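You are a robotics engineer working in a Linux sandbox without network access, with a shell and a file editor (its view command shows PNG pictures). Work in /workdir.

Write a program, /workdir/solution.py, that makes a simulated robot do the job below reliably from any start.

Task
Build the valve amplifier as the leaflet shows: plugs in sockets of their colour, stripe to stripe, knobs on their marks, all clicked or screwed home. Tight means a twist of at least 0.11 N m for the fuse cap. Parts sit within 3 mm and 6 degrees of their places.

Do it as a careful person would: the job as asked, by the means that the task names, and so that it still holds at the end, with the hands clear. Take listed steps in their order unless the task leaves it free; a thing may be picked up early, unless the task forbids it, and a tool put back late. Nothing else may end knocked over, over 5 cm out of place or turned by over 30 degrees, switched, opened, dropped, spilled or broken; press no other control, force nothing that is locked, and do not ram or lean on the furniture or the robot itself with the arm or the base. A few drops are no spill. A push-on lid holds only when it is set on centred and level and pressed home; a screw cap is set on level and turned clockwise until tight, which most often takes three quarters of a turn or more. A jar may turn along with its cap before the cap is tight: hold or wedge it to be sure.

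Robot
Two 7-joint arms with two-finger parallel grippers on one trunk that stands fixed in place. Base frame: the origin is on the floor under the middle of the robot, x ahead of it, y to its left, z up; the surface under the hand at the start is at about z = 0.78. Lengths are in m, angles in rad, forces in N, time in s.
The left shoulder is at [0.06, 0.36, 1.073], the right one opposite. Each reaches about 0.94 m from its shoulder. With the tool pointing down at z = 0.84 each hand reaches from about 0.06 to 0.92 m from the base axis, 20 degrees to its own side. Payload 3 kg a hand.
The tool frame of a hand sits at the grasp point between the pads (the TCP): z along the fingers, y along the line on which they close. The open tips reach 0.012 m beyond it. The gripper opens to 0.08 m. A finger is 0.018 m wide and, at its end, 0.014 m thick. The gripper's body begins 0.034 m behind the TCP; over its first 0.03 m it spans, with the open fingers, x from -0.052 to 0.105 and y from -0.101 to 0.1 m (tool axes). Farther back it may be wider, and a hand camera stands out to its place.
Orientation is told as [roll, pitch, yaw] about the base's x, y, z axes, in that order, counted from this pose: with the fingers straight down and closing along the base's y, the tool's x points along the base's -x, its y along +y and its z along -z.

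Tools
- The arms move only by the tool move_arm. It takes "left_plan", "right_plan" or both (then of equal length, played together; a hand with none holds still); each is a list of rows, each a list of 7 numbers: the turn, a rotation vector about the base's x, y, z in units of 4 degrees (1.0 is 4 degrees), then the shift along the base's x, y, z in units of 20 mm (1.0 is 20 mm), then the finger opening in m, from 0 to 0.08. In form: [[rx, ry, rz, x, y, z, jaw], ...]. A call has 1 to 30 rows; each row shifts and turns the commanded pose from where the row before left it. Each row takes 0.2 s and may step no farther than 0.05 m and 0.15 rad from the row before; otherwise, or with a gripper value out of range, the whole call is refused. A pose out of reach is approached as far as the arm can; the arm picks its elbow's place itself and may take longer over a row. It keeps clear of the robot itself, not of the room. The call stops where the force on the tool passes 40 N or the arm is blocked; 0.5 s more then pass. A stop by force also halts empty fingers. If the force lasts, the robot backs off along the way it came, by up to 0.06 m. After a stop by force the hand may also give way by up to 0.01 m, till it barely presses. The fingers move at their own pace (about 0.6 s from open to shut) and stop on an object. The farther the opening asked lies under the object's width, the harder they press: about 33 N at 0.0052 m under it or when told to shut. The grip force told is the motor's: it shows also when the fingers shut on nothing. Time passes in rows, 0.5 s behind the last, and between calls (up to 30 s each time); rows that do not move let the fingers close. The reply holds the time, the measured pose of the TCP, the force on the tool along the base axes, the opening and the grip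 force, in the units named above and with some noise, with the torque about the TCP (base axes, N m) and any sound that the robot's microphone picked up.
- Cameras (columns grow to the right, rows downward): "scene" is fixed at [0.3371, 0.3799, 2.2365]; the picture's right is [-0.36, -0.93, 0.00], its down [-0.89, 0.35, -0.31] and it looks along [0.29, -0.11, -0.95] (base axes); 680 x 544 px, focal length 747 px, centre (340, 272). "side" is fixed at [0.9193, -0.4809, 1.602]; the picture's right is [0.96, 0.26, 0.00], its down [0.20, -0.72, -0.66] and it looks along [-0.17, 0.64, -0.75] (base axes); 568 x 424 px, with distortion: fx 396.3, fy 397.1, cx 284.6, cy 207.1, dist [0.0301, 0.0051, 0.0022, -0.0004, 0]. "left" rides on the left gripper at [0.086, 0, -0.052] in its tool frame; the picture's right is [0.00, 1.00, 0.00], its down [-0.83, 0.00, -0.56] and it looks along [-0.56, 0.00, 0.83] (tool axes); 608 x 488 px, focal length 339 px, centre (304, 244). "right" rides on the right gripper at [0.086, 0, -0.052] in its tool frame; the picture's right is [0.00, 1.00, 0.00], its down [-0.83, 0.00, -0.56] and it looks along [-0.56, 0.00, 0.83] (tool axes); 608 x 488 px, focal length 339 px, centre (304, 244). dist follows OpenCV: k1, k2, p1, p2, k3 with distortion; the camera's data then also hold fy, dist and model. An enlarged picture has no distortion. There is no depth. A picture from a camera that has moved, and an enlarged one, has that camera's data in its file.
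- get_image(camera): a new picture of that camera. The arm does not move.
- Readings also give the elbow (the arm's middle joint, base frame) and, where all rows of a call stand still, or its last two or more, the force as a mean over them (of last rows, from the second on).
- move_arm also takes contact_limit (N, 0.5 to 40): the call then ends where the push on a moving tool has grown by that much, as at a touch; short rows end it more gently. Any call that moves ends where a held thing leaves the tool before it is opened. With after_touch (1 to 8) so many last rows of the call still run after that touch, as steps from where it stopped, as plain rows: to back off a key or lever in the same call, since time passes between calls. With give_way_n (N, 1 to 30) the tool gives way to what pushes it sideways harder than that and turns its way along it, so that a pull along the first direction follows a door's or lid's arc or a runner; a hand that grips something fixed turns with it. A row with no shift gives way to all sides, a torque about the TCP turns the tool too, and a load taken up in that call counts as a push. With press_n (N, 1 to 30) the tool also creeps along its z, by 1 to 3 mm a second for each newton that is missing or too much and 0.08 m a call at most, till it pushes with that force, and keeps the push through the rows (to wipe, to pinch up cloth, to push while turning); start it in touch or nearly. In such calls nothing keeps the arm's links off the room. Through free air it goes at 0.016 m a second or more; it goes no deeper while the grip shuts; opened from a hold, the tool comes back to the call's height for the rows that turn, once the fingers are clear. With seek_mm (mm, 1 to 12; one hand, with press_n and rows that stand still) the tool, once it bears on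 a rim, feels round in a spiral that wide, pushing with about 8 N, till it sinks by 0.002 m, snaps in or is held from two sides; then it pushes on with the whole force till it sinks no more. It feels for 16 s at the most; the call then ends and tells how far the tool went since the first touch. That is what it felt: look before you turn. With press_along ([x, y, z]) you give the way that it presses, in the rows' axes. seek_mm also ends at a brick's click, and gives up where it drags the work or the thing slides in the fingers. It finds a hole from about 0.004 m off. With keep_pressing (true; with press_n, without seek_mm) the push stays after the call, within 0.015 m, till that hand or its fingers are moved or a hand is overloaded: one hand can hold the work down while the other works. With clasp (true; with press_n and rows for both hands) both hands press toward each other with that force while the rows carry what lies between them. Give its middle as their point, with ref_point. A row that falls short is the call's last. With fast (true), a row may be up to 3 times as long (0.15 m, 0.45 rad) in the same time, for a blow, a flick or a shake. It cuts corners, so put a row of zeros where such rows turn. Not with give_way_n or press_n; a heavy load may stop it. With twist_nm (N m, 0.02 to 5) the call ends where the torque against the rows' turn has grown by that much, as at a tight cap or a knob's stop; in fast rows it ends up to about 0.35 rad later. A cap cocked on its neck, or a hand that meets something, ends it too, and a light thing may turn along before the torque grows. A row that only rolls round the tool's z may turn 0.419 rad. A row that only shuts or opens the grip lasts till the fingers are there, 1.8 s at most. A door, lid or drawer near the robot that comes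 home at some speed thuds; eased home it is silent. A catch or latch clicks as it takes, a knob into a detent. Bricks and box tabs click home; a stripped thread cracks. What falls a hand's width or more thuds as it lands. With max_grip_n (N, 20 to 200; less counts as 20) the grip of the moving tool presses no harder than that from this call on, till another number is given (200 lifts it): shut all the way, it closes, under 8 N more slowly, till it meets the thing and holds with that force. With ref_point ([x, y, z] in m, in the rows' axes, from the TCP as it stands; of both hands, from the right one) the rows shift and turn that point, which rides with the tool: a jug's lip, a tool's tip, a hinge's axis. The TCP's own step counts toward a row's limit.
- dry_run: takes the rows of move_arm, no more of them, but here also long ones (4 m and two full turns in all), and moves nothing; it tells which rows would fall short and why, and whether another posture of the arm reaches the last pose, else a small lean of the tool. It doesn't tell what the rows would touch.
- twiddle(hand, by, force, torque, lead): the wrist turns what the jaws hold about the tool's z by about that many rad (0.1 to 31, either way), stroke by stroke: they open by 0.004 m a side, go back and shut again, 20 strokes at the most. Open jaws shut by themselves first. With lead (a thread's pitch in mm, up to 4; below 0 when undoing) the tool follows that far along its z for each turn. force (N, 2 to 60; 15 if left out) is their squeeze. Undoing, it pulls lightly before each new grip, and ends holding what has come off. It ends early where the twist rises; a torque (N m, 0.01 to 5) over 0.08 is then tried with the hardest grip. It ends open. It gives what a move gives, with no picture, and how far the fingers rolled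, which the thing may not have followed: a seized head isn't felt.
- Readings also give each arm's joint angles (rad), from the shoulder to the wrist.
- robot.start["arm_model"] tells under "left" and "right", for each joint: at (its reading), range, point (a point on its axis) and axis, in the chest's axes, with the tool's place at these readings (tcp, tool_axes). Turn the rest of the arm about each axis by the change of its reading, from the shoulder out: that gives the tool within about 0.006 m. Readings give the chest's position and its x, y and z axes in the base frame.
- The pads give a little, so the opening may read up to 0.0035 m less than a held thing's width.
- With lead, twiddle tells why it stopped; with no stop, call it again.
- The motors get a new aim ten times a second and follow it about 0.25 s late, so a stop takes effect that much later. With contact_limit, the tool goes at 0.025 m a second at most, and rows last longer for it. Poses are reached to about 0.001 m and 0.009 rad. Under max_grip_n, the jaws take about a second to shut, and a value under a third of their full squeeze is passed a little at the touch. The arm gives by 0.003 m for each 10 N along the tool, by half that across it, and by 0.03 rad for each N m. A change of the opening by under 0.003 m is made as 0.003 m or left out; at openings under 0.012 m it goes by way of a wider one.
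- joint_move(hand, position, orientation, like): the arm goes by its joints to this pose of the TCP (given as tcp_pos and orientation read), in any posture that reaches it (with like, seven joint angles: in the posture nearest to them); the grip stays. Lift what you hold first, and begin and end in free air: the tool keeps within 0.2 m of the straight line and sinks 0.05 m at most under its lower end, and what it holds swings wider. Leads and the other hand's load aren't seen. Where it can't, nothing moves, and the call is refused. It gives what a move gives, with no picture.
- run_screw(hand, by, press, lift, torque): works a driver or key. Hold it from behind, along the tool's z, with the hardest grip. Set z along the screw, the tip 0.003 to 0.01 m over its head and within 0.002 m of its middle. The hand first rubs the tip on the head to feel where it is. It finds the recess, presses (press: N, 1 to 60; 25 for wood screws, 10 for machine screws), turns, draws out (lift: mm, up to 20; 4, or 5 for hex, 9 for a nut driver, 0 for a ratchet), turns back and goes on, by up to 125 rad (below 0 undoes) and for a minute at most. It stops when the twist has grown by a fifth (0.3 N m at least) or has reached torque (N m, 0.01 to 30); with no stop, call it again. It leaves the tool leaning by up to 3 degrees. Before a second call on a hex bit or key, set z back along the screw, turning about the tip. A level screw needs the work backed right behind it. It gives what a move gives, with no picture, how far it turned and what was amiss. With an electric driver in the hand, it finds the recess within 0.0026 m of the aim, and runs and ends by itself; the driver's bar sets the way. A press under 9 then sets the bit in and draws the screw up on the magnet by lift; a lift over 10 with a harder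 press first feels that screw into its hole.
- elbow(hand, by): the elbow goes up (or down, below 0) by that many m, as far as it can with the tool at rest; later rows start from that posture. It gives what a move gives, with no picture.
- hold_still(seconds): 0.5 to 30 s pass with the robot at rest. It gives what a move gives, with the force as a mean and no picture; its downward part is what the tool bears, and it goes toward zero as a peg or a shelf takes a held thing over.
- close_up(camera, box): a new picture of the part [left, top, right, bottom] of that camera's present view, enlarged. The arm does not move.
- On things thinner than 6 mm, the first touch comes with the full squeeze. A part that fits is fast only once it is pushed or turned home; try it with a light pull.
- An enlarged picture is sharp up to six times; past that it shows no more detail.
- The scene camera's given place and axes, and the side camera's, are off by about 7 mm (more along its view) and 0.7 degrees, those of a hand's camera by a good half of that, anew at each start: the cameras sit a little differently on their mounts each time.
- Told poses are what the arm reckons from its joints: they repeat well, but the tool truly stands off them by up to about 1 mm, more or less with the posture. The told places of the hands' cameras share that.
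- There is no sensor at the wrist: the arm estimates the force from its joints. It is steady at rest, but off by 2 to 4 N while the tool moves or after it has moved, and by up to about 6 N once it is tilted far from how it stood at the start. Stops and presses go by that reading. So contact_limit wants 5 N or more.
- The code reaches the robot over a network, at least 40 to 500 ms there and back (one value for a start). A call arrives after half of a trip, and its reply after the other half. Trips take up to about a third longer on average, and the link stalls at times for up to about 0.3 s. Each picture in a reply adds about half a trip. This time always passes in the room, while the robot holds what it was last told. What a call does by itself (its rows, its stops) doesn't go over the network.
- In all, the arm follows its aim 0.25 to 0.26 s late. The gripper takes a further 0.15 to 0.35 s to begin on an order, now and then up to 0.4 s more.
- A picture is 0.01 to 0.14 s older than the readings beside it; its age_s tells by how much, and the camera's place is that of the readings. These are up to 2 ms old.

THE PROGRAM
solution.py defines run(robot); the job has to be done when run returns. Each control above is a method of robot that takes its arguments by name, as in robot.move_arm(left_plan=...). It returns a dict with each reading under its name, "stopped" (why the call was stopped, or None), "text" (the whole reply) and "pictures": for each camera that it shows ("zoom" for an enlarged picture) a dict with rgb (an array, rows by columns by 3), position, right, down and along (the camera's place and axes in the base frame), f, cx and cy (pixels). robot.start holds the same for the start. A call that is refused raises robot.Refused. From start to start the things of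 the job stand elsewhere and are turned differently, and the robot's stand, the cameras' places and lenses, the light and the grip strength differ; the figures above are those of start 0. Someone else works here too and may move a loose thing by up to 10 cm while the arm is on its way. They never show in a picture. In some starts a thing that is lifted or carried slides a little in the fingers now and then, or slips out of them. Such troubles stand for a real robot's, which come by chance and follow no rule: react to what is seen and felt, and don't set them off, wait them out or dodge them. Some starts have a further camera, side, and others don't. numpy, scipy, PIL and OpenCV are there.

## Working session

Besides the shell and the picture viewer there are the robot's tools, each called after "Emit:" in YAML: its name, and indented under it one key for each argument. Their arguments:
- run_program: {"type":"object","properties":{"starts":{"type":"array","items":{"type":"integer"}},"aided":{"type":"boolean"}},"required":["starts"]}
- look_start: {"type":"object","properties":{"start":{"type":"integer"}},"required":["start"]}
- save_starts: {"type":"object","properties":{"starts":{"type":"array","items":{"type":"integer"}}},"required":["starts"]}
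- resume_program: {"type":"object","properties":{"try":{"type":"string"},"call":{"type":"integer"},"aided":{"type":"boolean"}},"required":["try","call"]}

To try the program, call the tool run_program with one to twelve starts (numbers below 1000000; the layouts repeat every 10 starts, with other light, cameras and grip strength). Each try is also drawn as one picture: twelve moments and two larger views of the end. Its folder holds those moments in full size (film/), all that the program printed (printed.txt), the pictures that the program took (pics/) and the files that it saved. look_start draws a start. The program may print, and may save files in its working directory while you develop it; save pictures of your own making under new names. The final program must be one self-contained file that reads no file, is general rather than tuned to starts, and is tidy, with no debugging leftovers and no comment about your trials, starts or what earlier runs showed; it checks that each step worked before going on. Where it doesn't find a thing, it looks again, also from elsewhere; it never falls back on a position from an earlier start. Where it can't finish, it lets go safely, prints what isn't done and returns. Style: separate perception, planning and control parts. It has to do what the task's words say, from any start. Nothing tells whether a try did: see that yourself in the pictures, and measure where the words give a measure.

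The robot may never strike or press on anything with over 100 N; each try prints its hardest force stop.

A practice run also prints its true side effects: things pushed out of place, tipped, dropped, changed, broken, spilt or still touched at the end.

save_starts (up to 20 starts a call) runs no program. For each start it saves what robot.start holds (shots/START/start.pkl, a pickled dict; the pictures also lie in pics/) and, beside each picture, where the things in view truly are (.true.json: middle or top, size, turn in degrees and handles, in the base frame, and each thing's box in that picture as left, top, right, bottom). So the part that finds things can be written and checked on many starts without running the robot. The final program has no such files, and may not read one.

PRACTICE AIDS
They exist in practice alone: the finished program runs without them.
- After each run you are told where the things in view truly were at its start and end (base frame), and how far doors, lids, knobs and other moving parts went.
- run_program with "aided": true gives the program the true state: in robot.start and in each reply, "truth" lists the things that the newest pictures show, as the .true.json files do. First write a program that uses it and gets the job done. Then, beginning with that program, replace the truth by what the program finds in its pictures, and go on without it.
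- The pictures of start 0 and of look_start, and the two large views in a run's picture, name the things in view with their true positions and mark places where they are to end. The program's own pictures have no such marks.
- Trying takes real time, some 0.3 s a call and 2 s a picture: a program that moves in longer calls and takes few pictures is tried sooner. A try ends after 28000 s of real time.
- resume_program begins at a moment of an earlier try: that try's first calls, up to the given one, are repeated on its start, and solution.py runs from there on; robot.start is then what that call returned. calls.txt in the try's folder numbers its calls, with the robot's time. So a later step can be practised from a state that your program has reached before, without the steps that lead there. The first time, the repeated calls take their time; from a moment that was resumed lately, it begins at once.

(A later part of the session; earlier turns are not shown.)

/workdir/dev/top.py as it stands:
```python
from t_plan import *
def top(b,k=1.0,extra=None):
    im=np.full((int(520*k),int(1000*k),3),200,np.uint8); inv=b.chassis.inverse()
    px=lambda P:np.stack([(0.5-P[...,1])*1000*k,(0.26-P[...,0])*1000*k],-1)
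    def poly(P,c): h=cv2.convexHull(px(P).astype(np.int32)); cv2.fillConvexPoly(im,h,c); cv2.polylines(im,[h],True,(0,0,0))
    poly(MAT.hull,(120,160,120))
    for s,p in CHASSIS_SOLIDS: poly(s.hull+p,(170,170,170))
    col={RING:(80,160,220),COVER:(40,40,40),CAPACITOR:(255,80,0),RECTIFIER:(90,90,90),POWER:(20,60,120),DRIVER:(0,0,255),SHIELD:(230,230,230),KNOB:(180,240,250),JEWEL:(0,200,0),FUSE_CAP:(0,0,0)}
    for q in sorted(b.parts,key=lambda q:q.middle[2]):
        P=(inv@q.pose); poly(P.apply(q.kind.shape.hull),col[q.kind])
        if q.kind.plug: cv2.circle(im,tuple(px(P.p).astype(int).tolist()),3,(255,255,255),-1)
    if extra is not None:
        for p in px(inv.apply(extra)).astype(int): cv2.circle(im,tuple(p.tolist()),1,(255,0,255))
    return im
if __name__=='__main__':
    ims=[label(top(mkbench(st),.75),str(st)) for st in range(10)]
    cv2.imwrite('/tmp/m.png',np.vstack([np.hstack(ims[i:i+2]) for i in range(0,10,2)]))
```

```bash
cd /workdir && cat src/40_arm.py src/42_lookout.py
```

```text
# ======================================================================================
# Control
# ======================================================================================

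class Setback(Exception):
    """A step that did not work out; the hand has to be freed and the bench looked at again."""


class Doubt(Setback):
    """A setback for which another look at one part is enough."""


class Arm:
    """Moves one hand and takes its camera's pictures."""

    def __init__(self, robot, hand):
        self.robot, self.hand = robot, hand
        self.reach = Reach(robot.start["arm_model"][hand], robot.start["chest position"])
        self.mount_error, self.white = np.zeros(6), np.ones(3)
        self.frame = Pose()     # brings what this arm reckons into line with the other one
        self.reply = robot.start
        self.aim = self.pose
        self.jaw = FULL_OPENING
        self.load = None        # the kind of part in the hand, and the tool's pose in that part's frame
        self.heard = ""
        outward = np.sign(self.reach.shoulder[1]) * 35 * DEG
        self.home = Pose(self.reach.shoulder + 0.57 * heading(outward), rot_z(outward) @ TOOL_DOWN)

    def reading(self, name):
        return self.reply[f"{self.hand}_{name}"]

    @property
    def pose(self):
        turn = Rotation.from_euler("xyz", self.reading("orientation")).as_matrix()
        return self.frame @ Pose(self.reading("tcp_pos"), turn @ TOOL_DOWN)

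    @property
    def joints(self):
        return np.array(self.reading("joint angles"))

    @property
    def width(self):
        return self.reading("width")

    @property
    def force(self):
        return np.array(self.reading("ft_force"))

    @property
    def points(self):
        """The hand and what it holds, as points in the tool frame."""
        points = hand_points(round(max(self.width, self.jaw), 3))
        return np.concatenate([points, load_points(*self.load)]) if self.load else points

    def is_at(self, goal, leeway=1.0):
        return close_by(goal, self.pose, leeway)

    def retake_aim(self):
        """Where nothing pushes the hand and it still is not at its aim, the robot has let go of that aim."""
        if not self.is_at(self.aim):
            self.aim = self.pose

    def order(self, control, **arguments):
        """Calls one of the robot's controls. Returns why it was stopped, if it was."""
        try:
            self.reply = control(**arguments)
        except self.robot.Refused as refusal:
            self.aim = self.pose
            raise Setback(f"a move was refused: {refusal}") from refusal
        text = self.reply["text"]
        self.heard += " ".join(line for line in text.splitlines() if line.startswith("heard"))
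        if self.reply["stopped"] or "out of reach" in text and not self.is_at(self.aim):
            self.aim = self.pose
        return self.reply["stopped"]

    def row(self, start, end):
        turn, shift = rotation_vector(end.R @ start.R.T) / (4 * DEG), (end.p - start.p) / (20 * MM)
        return [float(value) for value in (*turn @ self.frame.R, *shift @ self.frame.R, self.jaw)]

    def play(self, poses, **options):
        """Goes through the poses, one a row. Returns why it was stopped, if it was."""
        for begin in range(0, len(poses), 30):
            some = poses[begin:begin + 30]
            rows = [self.row(a, b) for a, b in zip([self.aim, *some], some)]
            self.aim = some[-1]
            stopped = self.order(self.robot.move_arm, **{f"{self.hand}_plan": rows}, **options)
            if self.aim is not some[-1]:
                return stopped
        return None

    @staticmethod
    def paced(path, step, turn=0.14):
        """The path as a list of poses no farther apart than the step and the turn."""
        turns = rotation_vector(path.R[1:] @ np.swapaxes(path.R[:-1], 1, 2))
        shifts = np.diff(path.p, axis=0)
        efforts = np.maximum(np.linalg.norm(shifts, axis=1) / step, np.linalg.norm(turns, axis=1) / turn) + 1e-9
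        marks = np.concatenate([[0], np.cumsum(efforts)])
        places = np.interp(spaced(0, marks[-1], 1)[1:], marks, np.arange(len(path)))
        legs = np.minimum(places.astype(int), len(shifts) - 1)
        return [Pose(path.p[k] + (s - k) * shifts[k], rotation((s - k) * turns[k]) @ path.R[k])
                for s, k in zip(places, legs)]

    def line(self, goal, step=15 * MM, **options):
        return self.play(self.paced(Pose.stack([self.aim, goal]), step), **options)

    def set_jaw(self, opening, **options):
        self.jaw = float(np.clip(opening, 0, FULL_OPENING))
        self.play([self.aim], **options)

    def cross(self, space, goal):
        """Rises, goes over whatever stands between and sinks to the goal."""
        lead = way_inward(self.reach, space, self.aim, self.points) if self.load else Pose.stack([self.aim])
        for lead in (lead, lead[:1]):
            if path := route(self.reach, space, lead[-1], goal, self.points, bool(self.load)):
                break
        else:
            raise Setback(f"the {self.hand} arm finds no way")
        rise = self.paced(Pose.stack([lead, path[0]]), 20 * MM)
        sink = self.paced(Pose.stack([path[-1], goal]), 20 * MM)
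        if self.play(rise + [path[0]] + self.paced(path, 40 * MM) + [path[-1]] + sink):
            raise Setback(f"the {self.hand} arm was stopped on its way")

    def swing(self, space, goal):
        """Goes to the goal by its joints, ending elbow up, if that way is short and clear. Returns whether it did."""
        own = self.frame.inverse() @ goal
        joints = self.reach.joints_for(own)
        path = self.frame @ self.reach.tool_at(np.linspace(self.joints, joints, 60))
        if np.linalg.norm(path.p[-1] - goal.p) > 3 * MM or not may_swing(self.reach, space, path, self.points):
            return False
        if self.width < self.jaw - 5 * MM:
            self.set_jaw(self.jaw)
        orientation = Rotation.from_matrix(own.R @ TOOL_DOWN).as_euler("xyz")
        self.aim = goal
        try:
            stopped = self.order(self.robot.joint_move, hand=self.hand, position=own.p.tolist(),
                                 orientation=orientation.tolist(), like=joints.tolist())
        except Setback:
            return False
        if stopped:
            raise Setback(f"the {self.hand} arm was stopped on its way")
        return True

    def travel(self, space, goal):
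        """Goes to a pose in free air. The elbow wanders when the arm follows rows, so it is set right as needed."""
        if self.load or not self.swing(space, goal):
            self.cross(space, goal)
            wander = abs(self.joints[2]) if self.is_at(goal) else np.inf
            if wander > 0.4 and not self.swing(space, goal) and wander > 0.9:
                self.cross(space, self.home)
                self.swing(space, self.home)
                self.cross(space, goal)
        if not self.is_at(goal):
            self.aim = self.pose
            self.cross(space, goal)
        if not self.is_at(goal):
            raise Setback(f"the {self.hand} arm did not arrive")

    def over(self, space, pose):
        """The lowest pose straight over this one from which the hand may travel."""
        return pose.raised(space.lift(Pose.stack([pose]), self.points)[0])

    def lower(self, goal, heights, limit=9):
        """Sinks to each of these heights over the goal, making up for the arm's lag. Returns whether it was stopped."""
        for height in heights:
            lag = rotation(np.clip(rotation_vector(self.aim.R @ self.pose.R.T), -0.01, 0.01) / 2)
            drift = np.clip(self.aim.p - self.pose.p, -1.5 * MM, 1.5 * MM) / 2
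            start, end = self.aim, Pose(goal.p + drift + height * UP, lag @ goal.R)
            if self.line(end, 4 * MM, contact_limit=limit):
                way = unit(end.p - start.p)
                self.aim = Pose(start.p + way * ((self.pose.p - start.p) @ way), end.R)
                self.retake_aim()
                return True
            if not self.is_at(end, 1.5):
                return True
        return False

    def seek(self):
        """Presses down lightly and feels round till what the hand holds sinks."""
        self.play([self.aim], press_n=8, press_along=(-UP).tolist(), seek_mm=3)
        self.aim = self.pose

    def picture(self, target=None, radius=None):
        """A view through the hand's camera, enlarged to a ball round the target if one is given."""
        if target is None:
            picture = self.robot.get_image(camera=self.hand)["pictures"][self.hand]
        else:
            whole = View(self.robot.start["pictures"][self.hand])
            whole.told = self.pose @ CAMERA_MOUNT
            whole.remount(self.mount_error)
            half = whole.size / 2 * np.clip(2 * radius / whole.pixel_size(target) / whole.size[1], 1 / 6, 0.95)
            middle = np.clip(whole.project(target), half, whole.size - half)
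            box = [int(round(edge)) for edge in (*(middle - half), *(middle + half))]
            picture = self.robot.close_up(camera=self.hand, box=box)["pictures"]["zoom"]
        view = View(picture, self.white, self.pose, self.width)
        view.told = self.frame @ view.told
        return view.remount(self.mount_error)


class Crew:
    """The two arms, of which only one is over the bench at a time."""

    def __init__(self, robot):
        self.arms = {hand: Arm(robot, hand) for hand in HANDS}

    def park(self, space, but=None):
        for arm in self.arms.values():
            if arm.hand != but and np.linalg.norm(arm.aim.p - arm.home.p) > 10 * MM:
                arm.travel(space, arm.home)

    def free_hands(self):
        """Sets down whatever a hand still holds, right where it is."""
        for arm in self.arms.values():
            if arm.jaw == 0:
                if arm.load and arm.width > 10 * MM:
                    arm.lower(arm.aim, [TABLE_HEIGHT - arm.aim.p[2]], limit=7)
                arm.set_jaw(arm.width + 10 * MM)
            arm.load = None

    def call(self, hand, space):
        self.park(space, but=hand)
        return self.arms[hand]


class Lookout:
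    """Takes the pictures that keep the model of the bench true."""

    PLAUSIBLE, FOUND, SURE = 0.15, 0.33, 0.45       # grades of a part's score

    def __init__(self, robot, crew):
        self.robot, self.crew = robot, crew
        self.bench, self.surveys = Bench(self.find_chassis()), 0
        for hand in HANDS:
            self.calibrate(hand)

    def find_chassis(self):
        def views():
            yield from (View(self.robot.start["pictures"][camera]) for camera in (*HANDS, "scene"))
            for arm in self.crew.arms.values():
                arm.line(arm.home, 30 * MM)
            yield View(self.robot.get_image(camera="scene")["pictures"]["scene"])
            for arm in self.crew.arms.values():
                for inward in (0.4, 0.7, 1.0):
                    arm.line(Pose(arm.home.p * [1.2, 1 - inward, 1], TOOL_DOWN), 30 * MM)
                    yield arm.picture()
                arm.line(arm.home, 30 * MM)

        for chassis in map(spot_chassis, views()):
            if chassis is not None:
                return chassis
        raise Setback("the chassis was not found")

    def calibrate(self, hand):
        """Finds how a hand's camera sits on its mount, and where its arm reckons the chassis to be."""
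        bench, views = self.bench, []
        space = bench.space(floor=UNSEEN_HEIGHT)
        arm = self.crew.call(hand, space)
        for _ in self.visits(arm, space, calibration_tour(arm.reach, space, bench.chassis)):
            views.append(arm.picture())
        arm.mount_error, chassis, count = calibrate(views, bench.chassis, [4 * MM, 0.007, 30 * MM, 0.1])
        if count < 3:
            raise Setback(f"the {hand} camera could not make out the chassis")
        arm.white = deck_colour(views, chassis)
        if hand == HANDS[0]:
            bench.chassis = chassis
        arm.frame = bench.chassis @ chassis.inverse()
        arm.aim = arm.frame @ arm.aim

    @staticmethod
    def visits(arm, space, tour):
        """Brings the hand to each pose of a tour that it can get to."""
        arm.jaw = FULL_OPENING
        for tool in tour:
            try:
                arm.travel(space, tool)
            except Setback:
                continue
            yield tool

    def survey(self):
        """Looks over the whole bench for the loose parts, from another side each time."""
        bench, views = self.bench, []
        slant = 0.35 * heading(2.4 * self.surveys) * (self.surveys > 0)
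        self.surveys += 1
        space = bench.space(floor=UNSEEN_HEIGHT)
        for hand in reversed(HANDS):
            arm = self.crew.call(hand, space)
            tour = survey_tour(arm.reach, space, bench.chassis, slant)
            views += [arm.picture() for _ in self.visits(arm, space, tour)]
        before, unseen = bench.loose(*LEAFLET), [part for part in bench.built() if part.doubt > MEASURED]
        bench.parts = [part for part in bench.parts if part not in before + unseen]
        wanted = {kind: bench.missing(kind) for kind in LEAFLET} | {RING: 9}
        for part in find_parts(views, bench.chassis, wanted, before, bench.built(), bench.space(), on_deck=False):
            self.admit(part)
        wanted = {kind: bench.missing(kind) for kind in LEAFLET}
        for part in find_parts(views, bench.chassis, wanted, [], bench.parts, bench.space(), on_deck=True):
            self.admit(part)
        for part in unseen:     # what could not be made out on its seat must be there if it is nowhere else
            if bench.missing(part.kind):
                bench.swap(None, replace(part, doubt=MEASURED))

    def admit(self, part):
        """Adds a find to the bench if it is missing there, after a close look if it is doubtful."""
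        def welcome(part):
            lacking = part.kind is RING or self.bench.missing(part.kind)
            return lacking and not any(overlap(part, other) for other in self.bench.parts)

        if part.score < (self.FOUND if part.kind is RING else self.PLAUSIBLE) or not welcome(part):
            return
        if part.score < self.SURE or part.kind is SHIELD and not part.standing:
            doubt = DISTURBED if part.score < self.FOUND else SIGHTED
            part = self.examine(replace(part, doubt=doubt), floor=UNSEEN_HEIGHT)
        if part and welcome(part):
            self.bench.swap(None, part)
            if part.kind.plug and part.pose.lean < 10 * DEG and part.pose.p[2] < self.bench.chassis.p[2]:
                self.admit(Part(RING, Pose(part.pose.p - RING_HEIGHT * UP), self.SURE))

    def examine(self, part, hand=None, floor=0.0):
        """The part as close views show it, or None. A hand that is to take it also sees its way round."""
        arms, kind = self.crew.arms, part.kind
        space, surroundings = self.bench.space(floor=floor), self.bench.space(part)
        nearest = min(arms, key=lambda hand: level_distance(arms[hand].reach.shoulder, part.middle))
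        arm, views, found = self.crew.call(hand or nearest, space), [], replace(part, score=0)
        tour = CloseTour(arm.reach, space, surroundings, part)
        for _ in self.visits(arm, space, (tour.next_pose(found, arm.joints[-1]) for _ in tour.tools[:6])):
            views.append(arm.picture(part.middle, kind.size + 2 * part.doubt + 9 * MM))
            if len(views) < 2:
                continue
            found = measure(part, views, surroundings)
            if found.score < self.SURE:
                doubt = SIGHTED if part.doubt > SIGHTED else DISTURBED
                second = measure(replace(part, doubt=doubt), views, surroundings)
                found = second if second.score > 1.1 * found.score else found
            unread = hand and (reversible(found) or kind.mark and found.standing) and found.mark_seen < PLAIN
            if found.score < self.PLAUSIBLE or not unread and (found.score > self.SURE or len(views) > 2):
                break
        over_table = (space.frame @ found.pose).apply(kind.shape.hull)[:, 2].min() > MAT.bottom - 7 * MM
        return replace(found, doubt=MEASURED if hand else SIGHTED) if found.score > self.FOUND and over_table else None

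    def verify(self, arm, part):
        """The part itself if pictures show it at its pose; else what they show of it near by, or None."""
        if confirms(arm.picture(part.middle, part.kind.size + 12 * MM), part, self.bench.space(part)):
            return part
        found = self.examine(part, arm.hand)
        return part if found and coincide(found, part) else found
```

```bash
cd /workdir && cat src/44_fitter.py src/46_run.py; cat dev/log.py
```

```text
class Fitter:
    """Carries out one move: takes the part, brings it over and sets it down or builds it in."""

    PUSHES = (30, 33, 36)   # forces in newtons for the tries at a push fit
    GIVE = 0.3 * MM         # how far the arm yields to a newton
    TIGHT = 0.15            # the twist in newton metres that the fuse cap is given
    PITCH = 1.5             # of its thread, in millimetres

    def __init__(self, move, crew, planner, lookout):
        self.move, self.kind, self.grip = move, move.part.kind, move.grip
        self.planner, self.lookout, self.bench = planner, lookout, planner.bench
        self.arm = crew.call(move.hand, self.bench.space())

    def run(self):
        self.reach_down()
        if self.move.width:
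            self.take()
            self.carry()
        else:
            self.push_along()

    def carry(self):
        try:
            self.bring()
            if self.move.seat is None:
                self.set_down(self.move.goal)
            else:
                self.build_in()
        except Setback:
            if self.holding:
                self.put_back()
            raise

    @property
    def holding(self):
        return self.arm.jaw == 0 and 0.6 * self.move.width < self.arm.width < self.move.width + 3 * MM

    @property
    def held(self):
        part = self.move.part
        return Part(self.kind, self.arm.pose @ self.grip.inverse(), mark_seen=part.mark_seen * part.standing)

    @property
    def height(self):
        return self.held.pose.p[2] - self.move.goal.p[2]

    def require(self, condition, failure):
        if not condition:
            raise Setback(f"the {self.kind.name} {failure}")

    def verify(self, part, failure):
        seen = self.lookout.verify(self.arm, part)
        if seen is not part:
            self.bench.swap(part, seen or replace(part, doubt=DISTURBED))
            raise (Doubt if seen else Setback)(f"the {self.kind.name} {failure}")

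    def hover(self):
        tool, space = self.move.part.pose @ self.grip, self.bench.space()
        self.arm.jaw = self.move.width and self.planner.opening(self.bench.space(self.move.part), self.move.width, tool)
        if not self.arm.is_at(self.arm.over(space, tool)):
            self.arm.travel(space, self.arm.over(space, tool))

    def reach_down(self):
        arm, tool = self.arm, self.move.part.pose @ self.grip
        self.hover()
        self.verify(self.move.part, "has moved")
        self.hover()
        if abs(arm.width - arm.jaw) > 3 * MM:
            arm.set_jaw(arm.jaw)
        self.require(not arm.lower(tool, [(arm.aim.p[2] - tool.p[2]) * 0.6, 0]), "could not be reached")

    def unsettle(self, part, gap):
        """Notes that what lies near a part may have rolled."""
        for other in self.bench.neighbours(part, gap):
            if not other.standing:
                self.bench.swap(other, replace(other, doubt=DISTURBED))

    def push_along(self):
        arm, part, way = self.arm, self.move.part, self.move.goal.p - self.move.part.pose.p
        jammed = arm.line(arm.aim.shifted(way), 2 * MM, contact_limit=10)
        arm.line(arm.aim.shifted(-PUSH_GAP * unit(way)), 3 * MM)
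        self.unsettle(self.bench.swap(part, replace(self.held, doubt=DISTURBED)), 40 * MM)
        arm.line(arm.over(self.bench.space(), arm.aim), 8 * MM)
        self.require(not jammed, "jammed when it was pushed")

    def take(self):
        self.arm.set_jaw(0)
        self.require(self.holding, "was not gripped")
        self.bench.swap(self.move.part, None)
        self.unsettle(self.move.part, 20 * MM)
        self.arm.load = self.kind, self.grip

    def bring(self):
        space = self.bench.space()
        self.arm.travel(space, self.arm.over(space, self.move.goal @ self.grip))

    def align(self, goal):
        """Sees how the part sits in the fingers and holds it straight over the goal, if the hand can do that."""
        arm, space = self.arm, self.bench.space()
        self.require(self.holding, "slipped out")
        arm.retake_aim()
        held = measure_held(self.held, arm.picture(self.held.middle, self.kind.size + 12 * MM))
        self.grip = held.pose.inverse() @ arm.pose
        arm.load = self.kind, self.grip
        tool = goal @ self.grip
        if not (close_by(tool, goal @ self.move.grip) or self.planner.can_hold(arm.hand, space, self.move.width, tool)):
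            return False
        if not arm.is_at(arm.over(space, tool)):
            arm.line(arm.over(space, tool), 8 * MM)
        return True

    def put_back(self):
        space = self.bench.space()
        self.arm.travel(space, self.arm.over(space, self.move.part.pose @ self.move.grip))
        self.set_down(self.move.part.pose)

    def set_down(self, goal):
        straight = self.align(goal)
        tool = goal @ self.grip
        if not straight:
            tool = tool.turned(rotation_vector(goal.R @ self.move.grip.R @ tool.R.T), goal.p)
        self.arm.lower(tool, [13 * MM, -12 * MM], limit=7)
        self.let_go(replace(self.held, doubt=SIGHTED if self.held.standing else DISTURBED))

    def let_go(self, part):
        """Opens the fingers and rises. A hand that is drawn aside as they open clings to the part, and opens again."""
        arm = self.arm
        arm.line(arm.pose, 5 * MM)
        opening = self.planner.opening(self.bench.space(), self.move.width, arm.pose)
        arm.set_jaw(opening)
        for _ in range(3):
            if not arm.is_at(arm.aim):
                arm.set_jaw(self.move.width + 2 * MM)
                arm.set_jaw(opening)
        arm.load = None
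        self.bench.swap(None, part)
        arm.line(arm.over(self.bench.space(), arm.aim), 8 * MM)

    def build_in(self):
        self.enter()
        if self.kind.fastening == "snap":
            self.require(any(self.push_home(force) for force in self.PUSHES), "did not click home")
        elif self.kind.fastening == "screw":
            self.screw_home()
        part = replace(self.move.part, pose=self.move.goal, seat=self.move.seat)
        self.let_go(part)
        self.verify(part, "does not sit right")

    def enter(self):
        """Lowers the part into or onto its counterpart, trying round about if it comes to bear on the rim."""
        arm, lead_in = self.arm, self.kind.lead_in
        entered = 3 * MM if self.kind.fastening == "rest" else lead_in - 3 * MM
        for offset in [*np.zeros((2, 3)), *heading(np.arange(5) * 144 * DEG) * 2 * MM]:
            self.require(self.align(self.move.goal), "has turned in the fingers")
            arm.heard, tool = "", self.move.goal @ self.grip
            arm.lower(tool.shifted(offset), [lead_in + 10 * MM, lead_in + 3 * MM, -12 * MM], limit=10)
            for _ in range(2):      # a shield that is half on may catch on the valve's base, and again on the socket
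                if self.holding and entered < self.height < lead_in / 2:
                    arm.seek()
            self.require(self.holding, "slipped out")
            if self.height < entered or "snap" in arm.heard:
                return
            arm.line(arm.over(self.bench.space(), arm.aim), 8 * MM)
        self.require(False, "does not go in")

    def push_home(self, force):
        """Pushes till the part clicks or the force is reached. With no click, a light pull tells if it is fast."""
        arm = self.arm
        for _ in range(12):
            depth = np.clip((force - arm.force[2]) * self.GIVE, 2.5 * MM, 8 * MM)
            aside = np.clip(0.5 * self.GIVE * arm.force, -1 * MM, 1 * MM) * [1, 1, 0]
            if "snap" in arm.heard or arm.force[2] > force or arm.line(arm.aim.shifted(aside - depth * UP), 3 * MM):
                break
        if "snap" in arm.heard:
            return True
        arm.line(arm.pose, 5 * MM)
        before = self.height
        arm.line(arm.aim.raised(3.5 * MM))
        return self.height < min(before + 1.2 * MM, 3 * MM)

    def screw_home(self):
        """Turns the cap in strokes that keep the hand clear of its neighbours, till it is tight twice running."""
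        arm, tight, turned = self.arm, 0, 0.0
        start, stroke = self.planner.stroke(arm.hand, self.bench.space(), self.kind, self.move.goal @ self.grip)
        top = arm.pose.p[2]
        while tight < 2:
            self.require(turned < 35, "does not come tight")
            sunk = min(turned / (2 * np.pi) * self.PITCH, 4.5) * MM
            arm.line(Pose([*start.p[:2], top - sunk], start.R))
            stopped = arm.order(arm.robot.twiddle, hand=arm.hand, by=stroke, force=15,
                                torque=self.TIGHT, lead=self.PITCH)
            arm.aim, arm.jaw = arm.pose, arm.width
            tight, turned = tight + 1 if stopped and "torque asked" in stopped else 0, turned + stroke


class Builder:
    """Works through the leaflet."""

    TRIES = 12              # setbacks that one step of the leaflet may have

    def __init__(self, robot):
        self.crew = Crew(robot)
        self.lookout = Lookout(robot, self.crew)
        self.bench = self.lookout.bench
        self.planner = Planner(self.bench, {hand: arm.reach for hand, arm in self.crew.arms.items()})

    @property
    def undone(self):
        return [kind for kind in LEAFLET if self.bench.free_seats(kind)]

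    def build(self):
        """Builds in as much as it can, clears the hands and returns the kinds of part that are not done."""
        self.lookout.survey()
        for _ in 2 * LEAFLET:       # a step comes up again if one of its parts had to be taken out of the way
            if not self.undone or not self.do_step(self.undone[0]):
                break
        with suppress(Setback):
            self.crew.park(self.bench.space())
        return self.undone

    def do_step(self, kind):
        """Builds in all parts of a kind, going about it a little differently after each setback."""
        for attempt in range(self.TRIES):
            self.planner.whim = 0.2 * attempt
            try:
                self.fit_all(kind)
                return True
            except Setback as setback:
                print(f"Setback: {setback}.")
                self.crew.free_hands()
                if not isinstance(setback, Doubt):
                    with suppress(Setback):
                        self.lookout.survey()
        return False

    def fit_all(self, kind):
        for _ in range(25):
            if not self.bench.free_seats(kind):
                return
            if not self.bench.loose(kind):
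                raise Setback(f"a {kind.name} has not been found")
            Fitter(self.choose_move(kind), self.crew, self.planner, self.lookout).run()
        raise Setback(f"the {kind.name} gets no nearer to its seat")

    def choose_move(self, kind):
        """Plans a move, and plans again after a close look at the part that it takes."""
        for part in self.bench.loose(*LEAFLET):
            if part.doubt > SIGHTED:
                self.refresh(part)
        while True:
            move = self.planner.next_move(kind)
            if not move:
                raise Setback(f"no way was found to take a {kind.name}")
            if move.part.doubt <= MEASURED:
                return move
            self.refresh(move.part, move.hand)

    def refresh(self, part, hand=None):
        if not self.bench.swap(part, self.lookout.examine(part, hand)):
            raise Setback(f"a {part.kind.name} is not where it was")


def run(robot):
    try:
        undone = Builder(robot).build()
    except Setback as setback:
        print(f"Setback: {setback}.")
        undone = LEAFLET
    print(f"Not done: {', '.join(kind.name for kind in undone)}." if undone else "The amplifier is built.")


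# ---------------- dev logging ----------------
import pickle, time, traceback, builtins
np.set_printoptions(precision=4, suppress=True, linewidth=200)
_T0=time.time(); _LOG=open('log.txt','w'); _S=dict(truth=None,calls=0,t=0,n=0,seen={})
def log(*a): builtins.print('%4d %5.0f c%d'%(time.time()-_T0,_S['t'],_S['calls']),*a,file=_LOG,flush=True)
def print(*a): log('>>>',*a); builtins.print(*a)
def dumpv(v): return dict(png=cv2.imencode('.jpg',v.rgb,[cv2.IMWRITE_JPEG_QUALITY,98,cv2.IMWRITE_JPEG_SAMPLING_FACTOR,cv2.IMWRITE_JPEG_SAMPLING_FACTOR_444])[1],position=v.camera.p,right=v.camera.R[:,0],down=v.camera.R[:,1],along=v.camera.R[:,2],f=v.focal,cx=v.centre[0]+.5,cy=v.centre[1]+.5,tool=None if v.tool is None else (v.tool.p,v.tool.R),opening=v.opening,white=v.white)
def dumpp(q): return q and (q.kind.name,q.pose.p,q.pose.R,q.score,q.doubt,q.seat,q.mark_seen)
def rec(what,views,*parts):
    b=_S.get('bench'); _S['n']+=1
    pickle.dump(dict(n=_S['n'],what=what,views=[dumpv(v) for v in views],parts=[dumpp(q) for q in parts],truth=_S['truth'],call=_S['calls'],chassis=(b.chassis.p,b.chassis.R),bench=[dumpp(q) for q in b.parts]),h:=open('rec%02d.pkl'%(_S['n']//25),'ab')); h.close(); return '#%d'%_S['n']
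def err(q):
    T=[t for t in _S['truth'] or [] if t['name']==q.kind.name and np.linalg.norm(q.middle-t['centre'])<.025]
    if not T: return ''
    t=min(T,key=lambda t:np.linalg.norm(q.middle-t['centre']))
    return 'ERR %s lean %.0f/%d%s'%(((q.middle-t['centre'])/MM).round(1),q.pose.lean/DEG,t['tilt'],' yaw %.1f'%(wrap(q.kind.symmetry*(q.pose.yaw-(t['yaw']+90)*DEG))/q.kind.symmetry/DEG) if q.kind.symmetry and q.standing else '')
def pd(q): return 'None' if not q else '%s %s s%.2f%s %s'%(q.kind.name,q.middle.round(3),q.score,' M %.2f'%q.mark_seen if q.marked else '',err(q))
_TR=open('trace.pkl','wb')
class Spy:
    def __init__(s,r): s.r=r; s.start=r.start; s.Refused=r.Refused; pickle.dump(('start',{},{k:v for k,v in r.start.items() if k!='pictures'}),_TR)
    def __getattr__(s,n):
        def f(**k):
            try: o=getattr(s.r,n)(**k)
            except s.Refused as e: log('   REFUSED',n,str(e)[:200]); raise
            _S['calls']+=1; _S['t']=o.get('time_s',_S['t'])
            pickle.dump((n,k,dict({a:b for a,b in o.items() if a not in('pictures','truth')},real=time.time()-_T0)),_TR); _TR.flush()
            if n in('get_image','close_up'): _S['truth']=o.get('truth')
            h=[l[:200] for l in o['text'].splitlines() if not l.startswith(('left_','right_','chest','time_s','stops so','stopped')) and 'joints allow' not in l] if n not in('get_image','close_up') else []
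            st=o['stopped'] or ''
            if 'changed by as much' in st: st=''
            if h or st: log('   !',n,*h,st[:150])
            return o
        return f
def wrapf(owner,name,after):
    g=globals(); f=g[name] if owner is None else getattr(owner,name)
    def w(*a,**k):
        t=time.time(); r=f(*a,**k); _S['dt']=time.time()-t; after(r,*a,**k); return r
    g.__setitem__(name,w) if owner is None else setattr(owner,name,w)
wrapf(Bench,'__init__',lambda r,s,*a:_S.update(bench=s))
wrapf(Lookout,'calibrate',lambda r,s,h:log('calib',h,(s.crew.arms[h].mount_error/MM).round(1),s.bench.chassis.p,'%.4f'%s.bench.chassis.yaw,s.crew.arms[h].white.round(2)))
wrapf(None,'find_parts',lambda r,v,*a,**k:log('search',(rec('deck',[],*r) if k['on_deck'] else rec('survey',v,*r)),len(v),len(r),'%.0fs'%_S['dt']))
wrapf(Lookout,'survey',lambda r,s,*a,**k:log('surveyed: missing',[k.name for k in LEAFLET if s.bench.missing(k)],'rings',len(s.bench.loose(RING))))
wrapf(None,'measure',lambda r,q,v,*a,**k:_S.update(m=(v,q,r)))
def _ex(r,s,q,*a,**k):
    v,q0,f=_S.pop('m',([],q,None)); log('examine',rec('examine',v,q,f),len(v),'OK' if r else 'REJECT','from s%.2f'%q.score,pd(f))
wrapf(Lookout,'examine',_ex)
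wrapf(None,'fit_outline',lambda r,k,p,v,sp,*a:sp.shape[1]==6 and _S.update(f=r[1],f0=_S.get('f')))
def _cf(r,v,q,sp):
    f=Part(q.kind,*fit_outline(q.kind,q.pose,[v],freedom(1*MM,.3*MM,.005,.02),sp)); f=rechecked(replace(f,mark_seen=q.mark_seen),v,sp)
    log('  confirm' if q.seat is None else '  SEATED',rec('confirm',[v],q,f),r,'d%.1f/%.1f'%(np.linalg.norm(q.middle-f.middle)/MM,(q.pose.inverse()@f.pose).yaw/DEG),'s%.2f'%f.score,'M'*int(f.marked),q.kind.name,err(q))
wrapf(None,'confirms',_cf)
wrapf(None,'measure_held',lambda r,q,v,*a:log('  held',rec('held',[v],q,r),'s%.2f/%.2f'%(_S['f0'],_S['f']),'d',((r.pose.p-q.pose.p)/MM).round(1),(rotation_vector(r.pose.R@q.pose.R.T)/DEG).round(1),'M' if r.marked else '',err(r),'prior',err(q)))
wrapf(Planner,'next_move',lambda m,s,k:log('plan %.0fs'%_S['dt'],m and '%s %s %s -> %s tilt %d/%d cost %.1f grip %s'%(m.part.kind.name,m.part.middle.round(3),m.hand,'PUSH %s'%((m.goal.p-m.part.pose.p)/MM).round() if not m.width else 'UNDO' if m.part.seat is not None else 'ring' if m.seat is None and m.part.kind.plug and m.goal.lean<.3 else 'mat' if m.seat is None else m.seat,180.5-(m.part.pose@m.grip).lean/DEG,180.5-(m.goal@m.grip).lean/DEG,m.cost,(m.grip.p/MM).round())))
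wrapf(Arm,'lower',lambda r,s,g,*a,**k:log('  lower',r,((s.pose.p-g.p)/MM).round(1),(rotation_vector(s.pose.R@g.R.T)/DEG).round(1),s.force,s.width))
wrapf(Arm,'seek',lambda r,s:log('  seek',s.pose.p,s.force))
wrapf(Fitter,'take',lambda r,s:log('  taken',s.arm.width,s.move.width,s.arm.reading('grasp_force')))
wrapf(Fitter,'push_home',lambda r,s,f:log('  push',r,'h%.1f'%(s.height/MM),s.arm.force))
_run=run
def run(robot):
    try: _run(Spy(robot))
    except BaseException: log(traceback.format_exc()); builtins.print(traceback.format_exc()[-500:])
    log('end')
Builder.TRIES=8
_ds=Builder.do_step
Builder.do_step=lambda s,k:(_ds(s,k),log('== step',k.name,s.bench.free_seats(k),'MB',__import__('resource').getrusage(0).ru_maxrss//1000))[0]
```

```bash
cd /workdir/dev && ls /tmp/states*.pkl; (ulimit -v 1700000; OMP_NUM_THREADS=1 timeout 560 python t_drop.py 'range(1000,1150)' > /tmp/d1.txt 2>&1 &  OMP_NUM_THREADS=1 timeout 560 python t_drop.py 'range(1150,1300)' > /tmp/d2.txt 2>&1; wait); cat /tmp/d1.txt /tmp/d2.txt | grep -c ok; grep -hv " ok " /tmp/d1.txt /tmp/d2.txt | cut -c1-250
```

```text
/tmp/states0.pkl
/tmp/states1.pkl
/tmp/states2.pkl
/tmp/states3.pkl
/tmp/states4.pkl
/tmp/states5.pkl
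/tmp/states6.pkl
/tmp/states7.pkl
/tmp/states8.pkl
/tmp/states9.pkl
128
Traceback (most recent call last):
  File "/workdir/dev/t_drop.py", line 61, in <module>
    b,part=case(seed); t=time.time(); l=b.chassis.inverse()@part.pose; ok,o=solve(b,part)
                                                                            ~~~~~^^^^^^^^
  File "/workdir/dev/t_drop.py", line 52, in solve
    m=P.next_move(kind)
  File "/workdir/src/34_plan.py", line 325, in next_move
    return self.move_for(waiting) or self.move_for([part for part in parts if part not in waiting])
                                     ~~~~~~~~~~~~~^^^^^^^^^^^^^^^^^^^^^^^^^^^^^^^^^^^^^^^^^^^^^^^^^
  File "/workdir/src/34_plan.py", line 312, in move_for
    if move := cheapest(self.advance(part, self.bench.space(part)) for part in group):
               ~~~~~~~~^^^^^^^^^^^^^^^^^^^^^^^^^^^^^^^^^^^^^^^^^^^^^^^^^^^^^^^^^^^^^^
  File "/workdir/src/34_plan.py", line 56, in cheapest
    return min(filter(None, moves), key=lambda move: move.cost, default=None)
  File "/workdir/src/34_plan.py", line 312, in <genexpr>
    if move := cheapest(self.advance(part, self.bench.space(part)) for part in group):
                        ~~~~~~~~~~~~^^^^^^^^^^^^^^^^^^^^^^^^^^^^^^
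  File "/workdir/src/34_plan.py", line 238, in advance
    move = cheapest([direct, self.detour(known, space, UPRIGHT, self.likely_seating)])
                             ~~~~~~~~~~~^^^^^^^^^^^^^^^^^^^^^^^^^^^^^^^^^^^^^^^^^^^^
  File "/workdir/src/34_plan.py", line 218, in detour
    return first(map(best_of, itertools.islice(self.rests(part, space, lean), 4)))
  File "/workdir/src/34_plan.py", line 60, in first
    return next(filter(None, moves), None)
  File "/workdir/src/34_plan.py", line 204, in rests
    while any(moves := self.moves(part, goals, space)):
                       ~~~~~~~~~~^^^^^^^^^^^^^^^^^^^^
  File "/workdir/src/34_plan.py", line 167, in moves
    totals = self.add_costs(paired.min(axis=1) + risks, hand, space, widths[some, None], tools, budget)
  File "/workdir/src/34_plan.py", line 137, in add_costs
    room = space.room(tools[some], gripping_points(width))
  File "/workdir/src/32_space.py", line 79, in room
    grades = np.clip(self.gaps(poses[some], points, slice(0, 4)) / self.HEADROOM[:4, None], 0, 1)
                     ~~~~~~~~~^^^^^^^^^^^^^^^^^^^^^^^^^^^^^^^^^^
  File "/workdir/src/32_space.py", line 70, in gaps
    world = points @ np.swapaxes(some.R, 1, 2).astype(np.float32) + some.p[:, None].astype(np.float32)
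            ~~~~~~~^~~~~~~~~~~~~~~~~~~~~~~~~~~~~~~~~~~~~~~~~~~~~~
numpy._core._exceptions._ArrayMemoryError: Unable to allocate 5.64 MiB for an array with shape (206, 2392, 3) and data type float32
1184 FAIL transform [137. 231. -17.] lean 89 az -22 148s
1212 FAIL transform [141. 110. -17.] lean 89 az -66 12s
Traceback (most recent call last):
  File "/workdir/dev/t_drop.py", line 61, in <module>
    b,part=case(seed); t=time.time(); l=b.chassis.inverse()@part.pose; ok,o=solve(b,part)
                                                                            ~~~~~^^^^^^^^
  File "/workdir/dev/t_drop.py", line 52, in solve
    m=P.next_move(kind)
  File "/workdir/src/34_plan.py", line 325, in next_move
    return self.move_for(waiting) or self.move_for([part for part in parts if part not in waiting])
                                     ~~~~~~~~~~~~~^^^^^^^^^^^^^^^^^^^^^^^^^^^^^^^^^^^^^^^^^^^^^^^^^
  File "/workdir/src/34_plan.py", line 312, in move_for
    if move := cheapest(self.advance(part, self.bench.space(part)) for part in group):
               ~~~~~~~~^^^^^^^^^^^^^^^^^^^^^^^^^^^^^^^^^^^^^^^^^^^^^^^^^^^^^^^^^^^^^^
  File "/workdir/src/34_plan.py", line 56, in cheapest
    return min(filter(None, moves), key=lambda move: move.cost, default=None)
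  File "/workdir/src/34_plan.py", line 312, in <genexpr>
    if move := cheapest(self.advance(part, self.bench.space(part)) for part in group):
                        ~~~~~~~~~~~~^^^^^^^^^^^^^^^^^^^^^^^^^^^^^^
  File "/workdir/src/34_plan.py", line 241, in advance
    move = self.detour(part, space, lean, self.righting)
  File "/workdir/src/34_plan.py", line 218, in detour
    return first(map(best_of, itertools.islice(self.rests(part, space, lean), 4)))
  File "/workdir/src/34_plan.py", line 60, in first
    return next(filter(None, moves), None)
  File "/workdir/src/34_plan.py", line 216, in best_of
    return cheapest(itertools.islice(options, 8 if part.standing else 4))
  File "/workdir/src/34_plan.py", line 56, in cheapest
    return min(filter(None, moves), key=lambda move: move.cost, default=None)
  File "/workdir/src/34_plan.py", line 215, in <genexpr>
    for move in moves if (after := onward(replace(part, pose=move.goal), space)))
                                   ~~~~~~^^^^^^^^^^^^^^^^^^^^^^^^^^^^^^^^^^^^^^
  File "/workdir/src/34_plan.py", line 229, in righting
    return self.resting(part, space, UPRIGHT)
           ~~~~~~~~~~~~^^^^^^^^^^^^^^^^^^^^^^
  File "/workdir/src/34_plan.py", line 209, in resting
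    return first(map(cheapest, self.rests(part, space, lean, away_from)))
  File "/workdir/src/34_plan.py", line 60, in first
    return next(filter(None, moves), None)
  File "/workdir/src/34_plan.py", line 204, in rests
    while any(moves := self.moves(part, goals, space)):
                       ~~~~~~~~~~^^^^^^^^^^^^^^^^^^^^
  File "/workdir/src/34_plan.py", line 167, in moves
    totals = self.add_costs(paired.min(axis=1) + risks, hand, space, widths[some, None], tools, budget)
  File "/workdir/src/34_plan.py", line 132, in add_costs
    clear = (ease > 0) & ~space.at_lamp(tools[some].raised(0.08))
                          ~~~~~~~~~~~~~^^^^^^^^^^^^^^^^^^^^^^^^^^
  File "/workdir/src/32_space.py", line 92, in at_lamp
    return self.LAMP.holds((self.frame @ tools).apply(HAND_POINTS[::9])).any(axis=-1)
                           ~~~~~~~~~~~~~~~~~~~~~~~~~~^^^^^^^^^^^^^^^^^^
  File "/workdir/src/00_head.py", line 122, in apply
    return points @ np.swapaxes(self.R, -1, -2) + self.p[..., None, :]
           ~~~~~~~~~~~~~~~~~~~~~~~~~~~~~~~~~~~~~^~~~~~~~~~~~~~~~~~~~~~
numpy._core._exceptions._ArrayMemoryError: Unable to allocate 52.8 MiB for an array with shape (13824, 167, 3) and data type float64
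```

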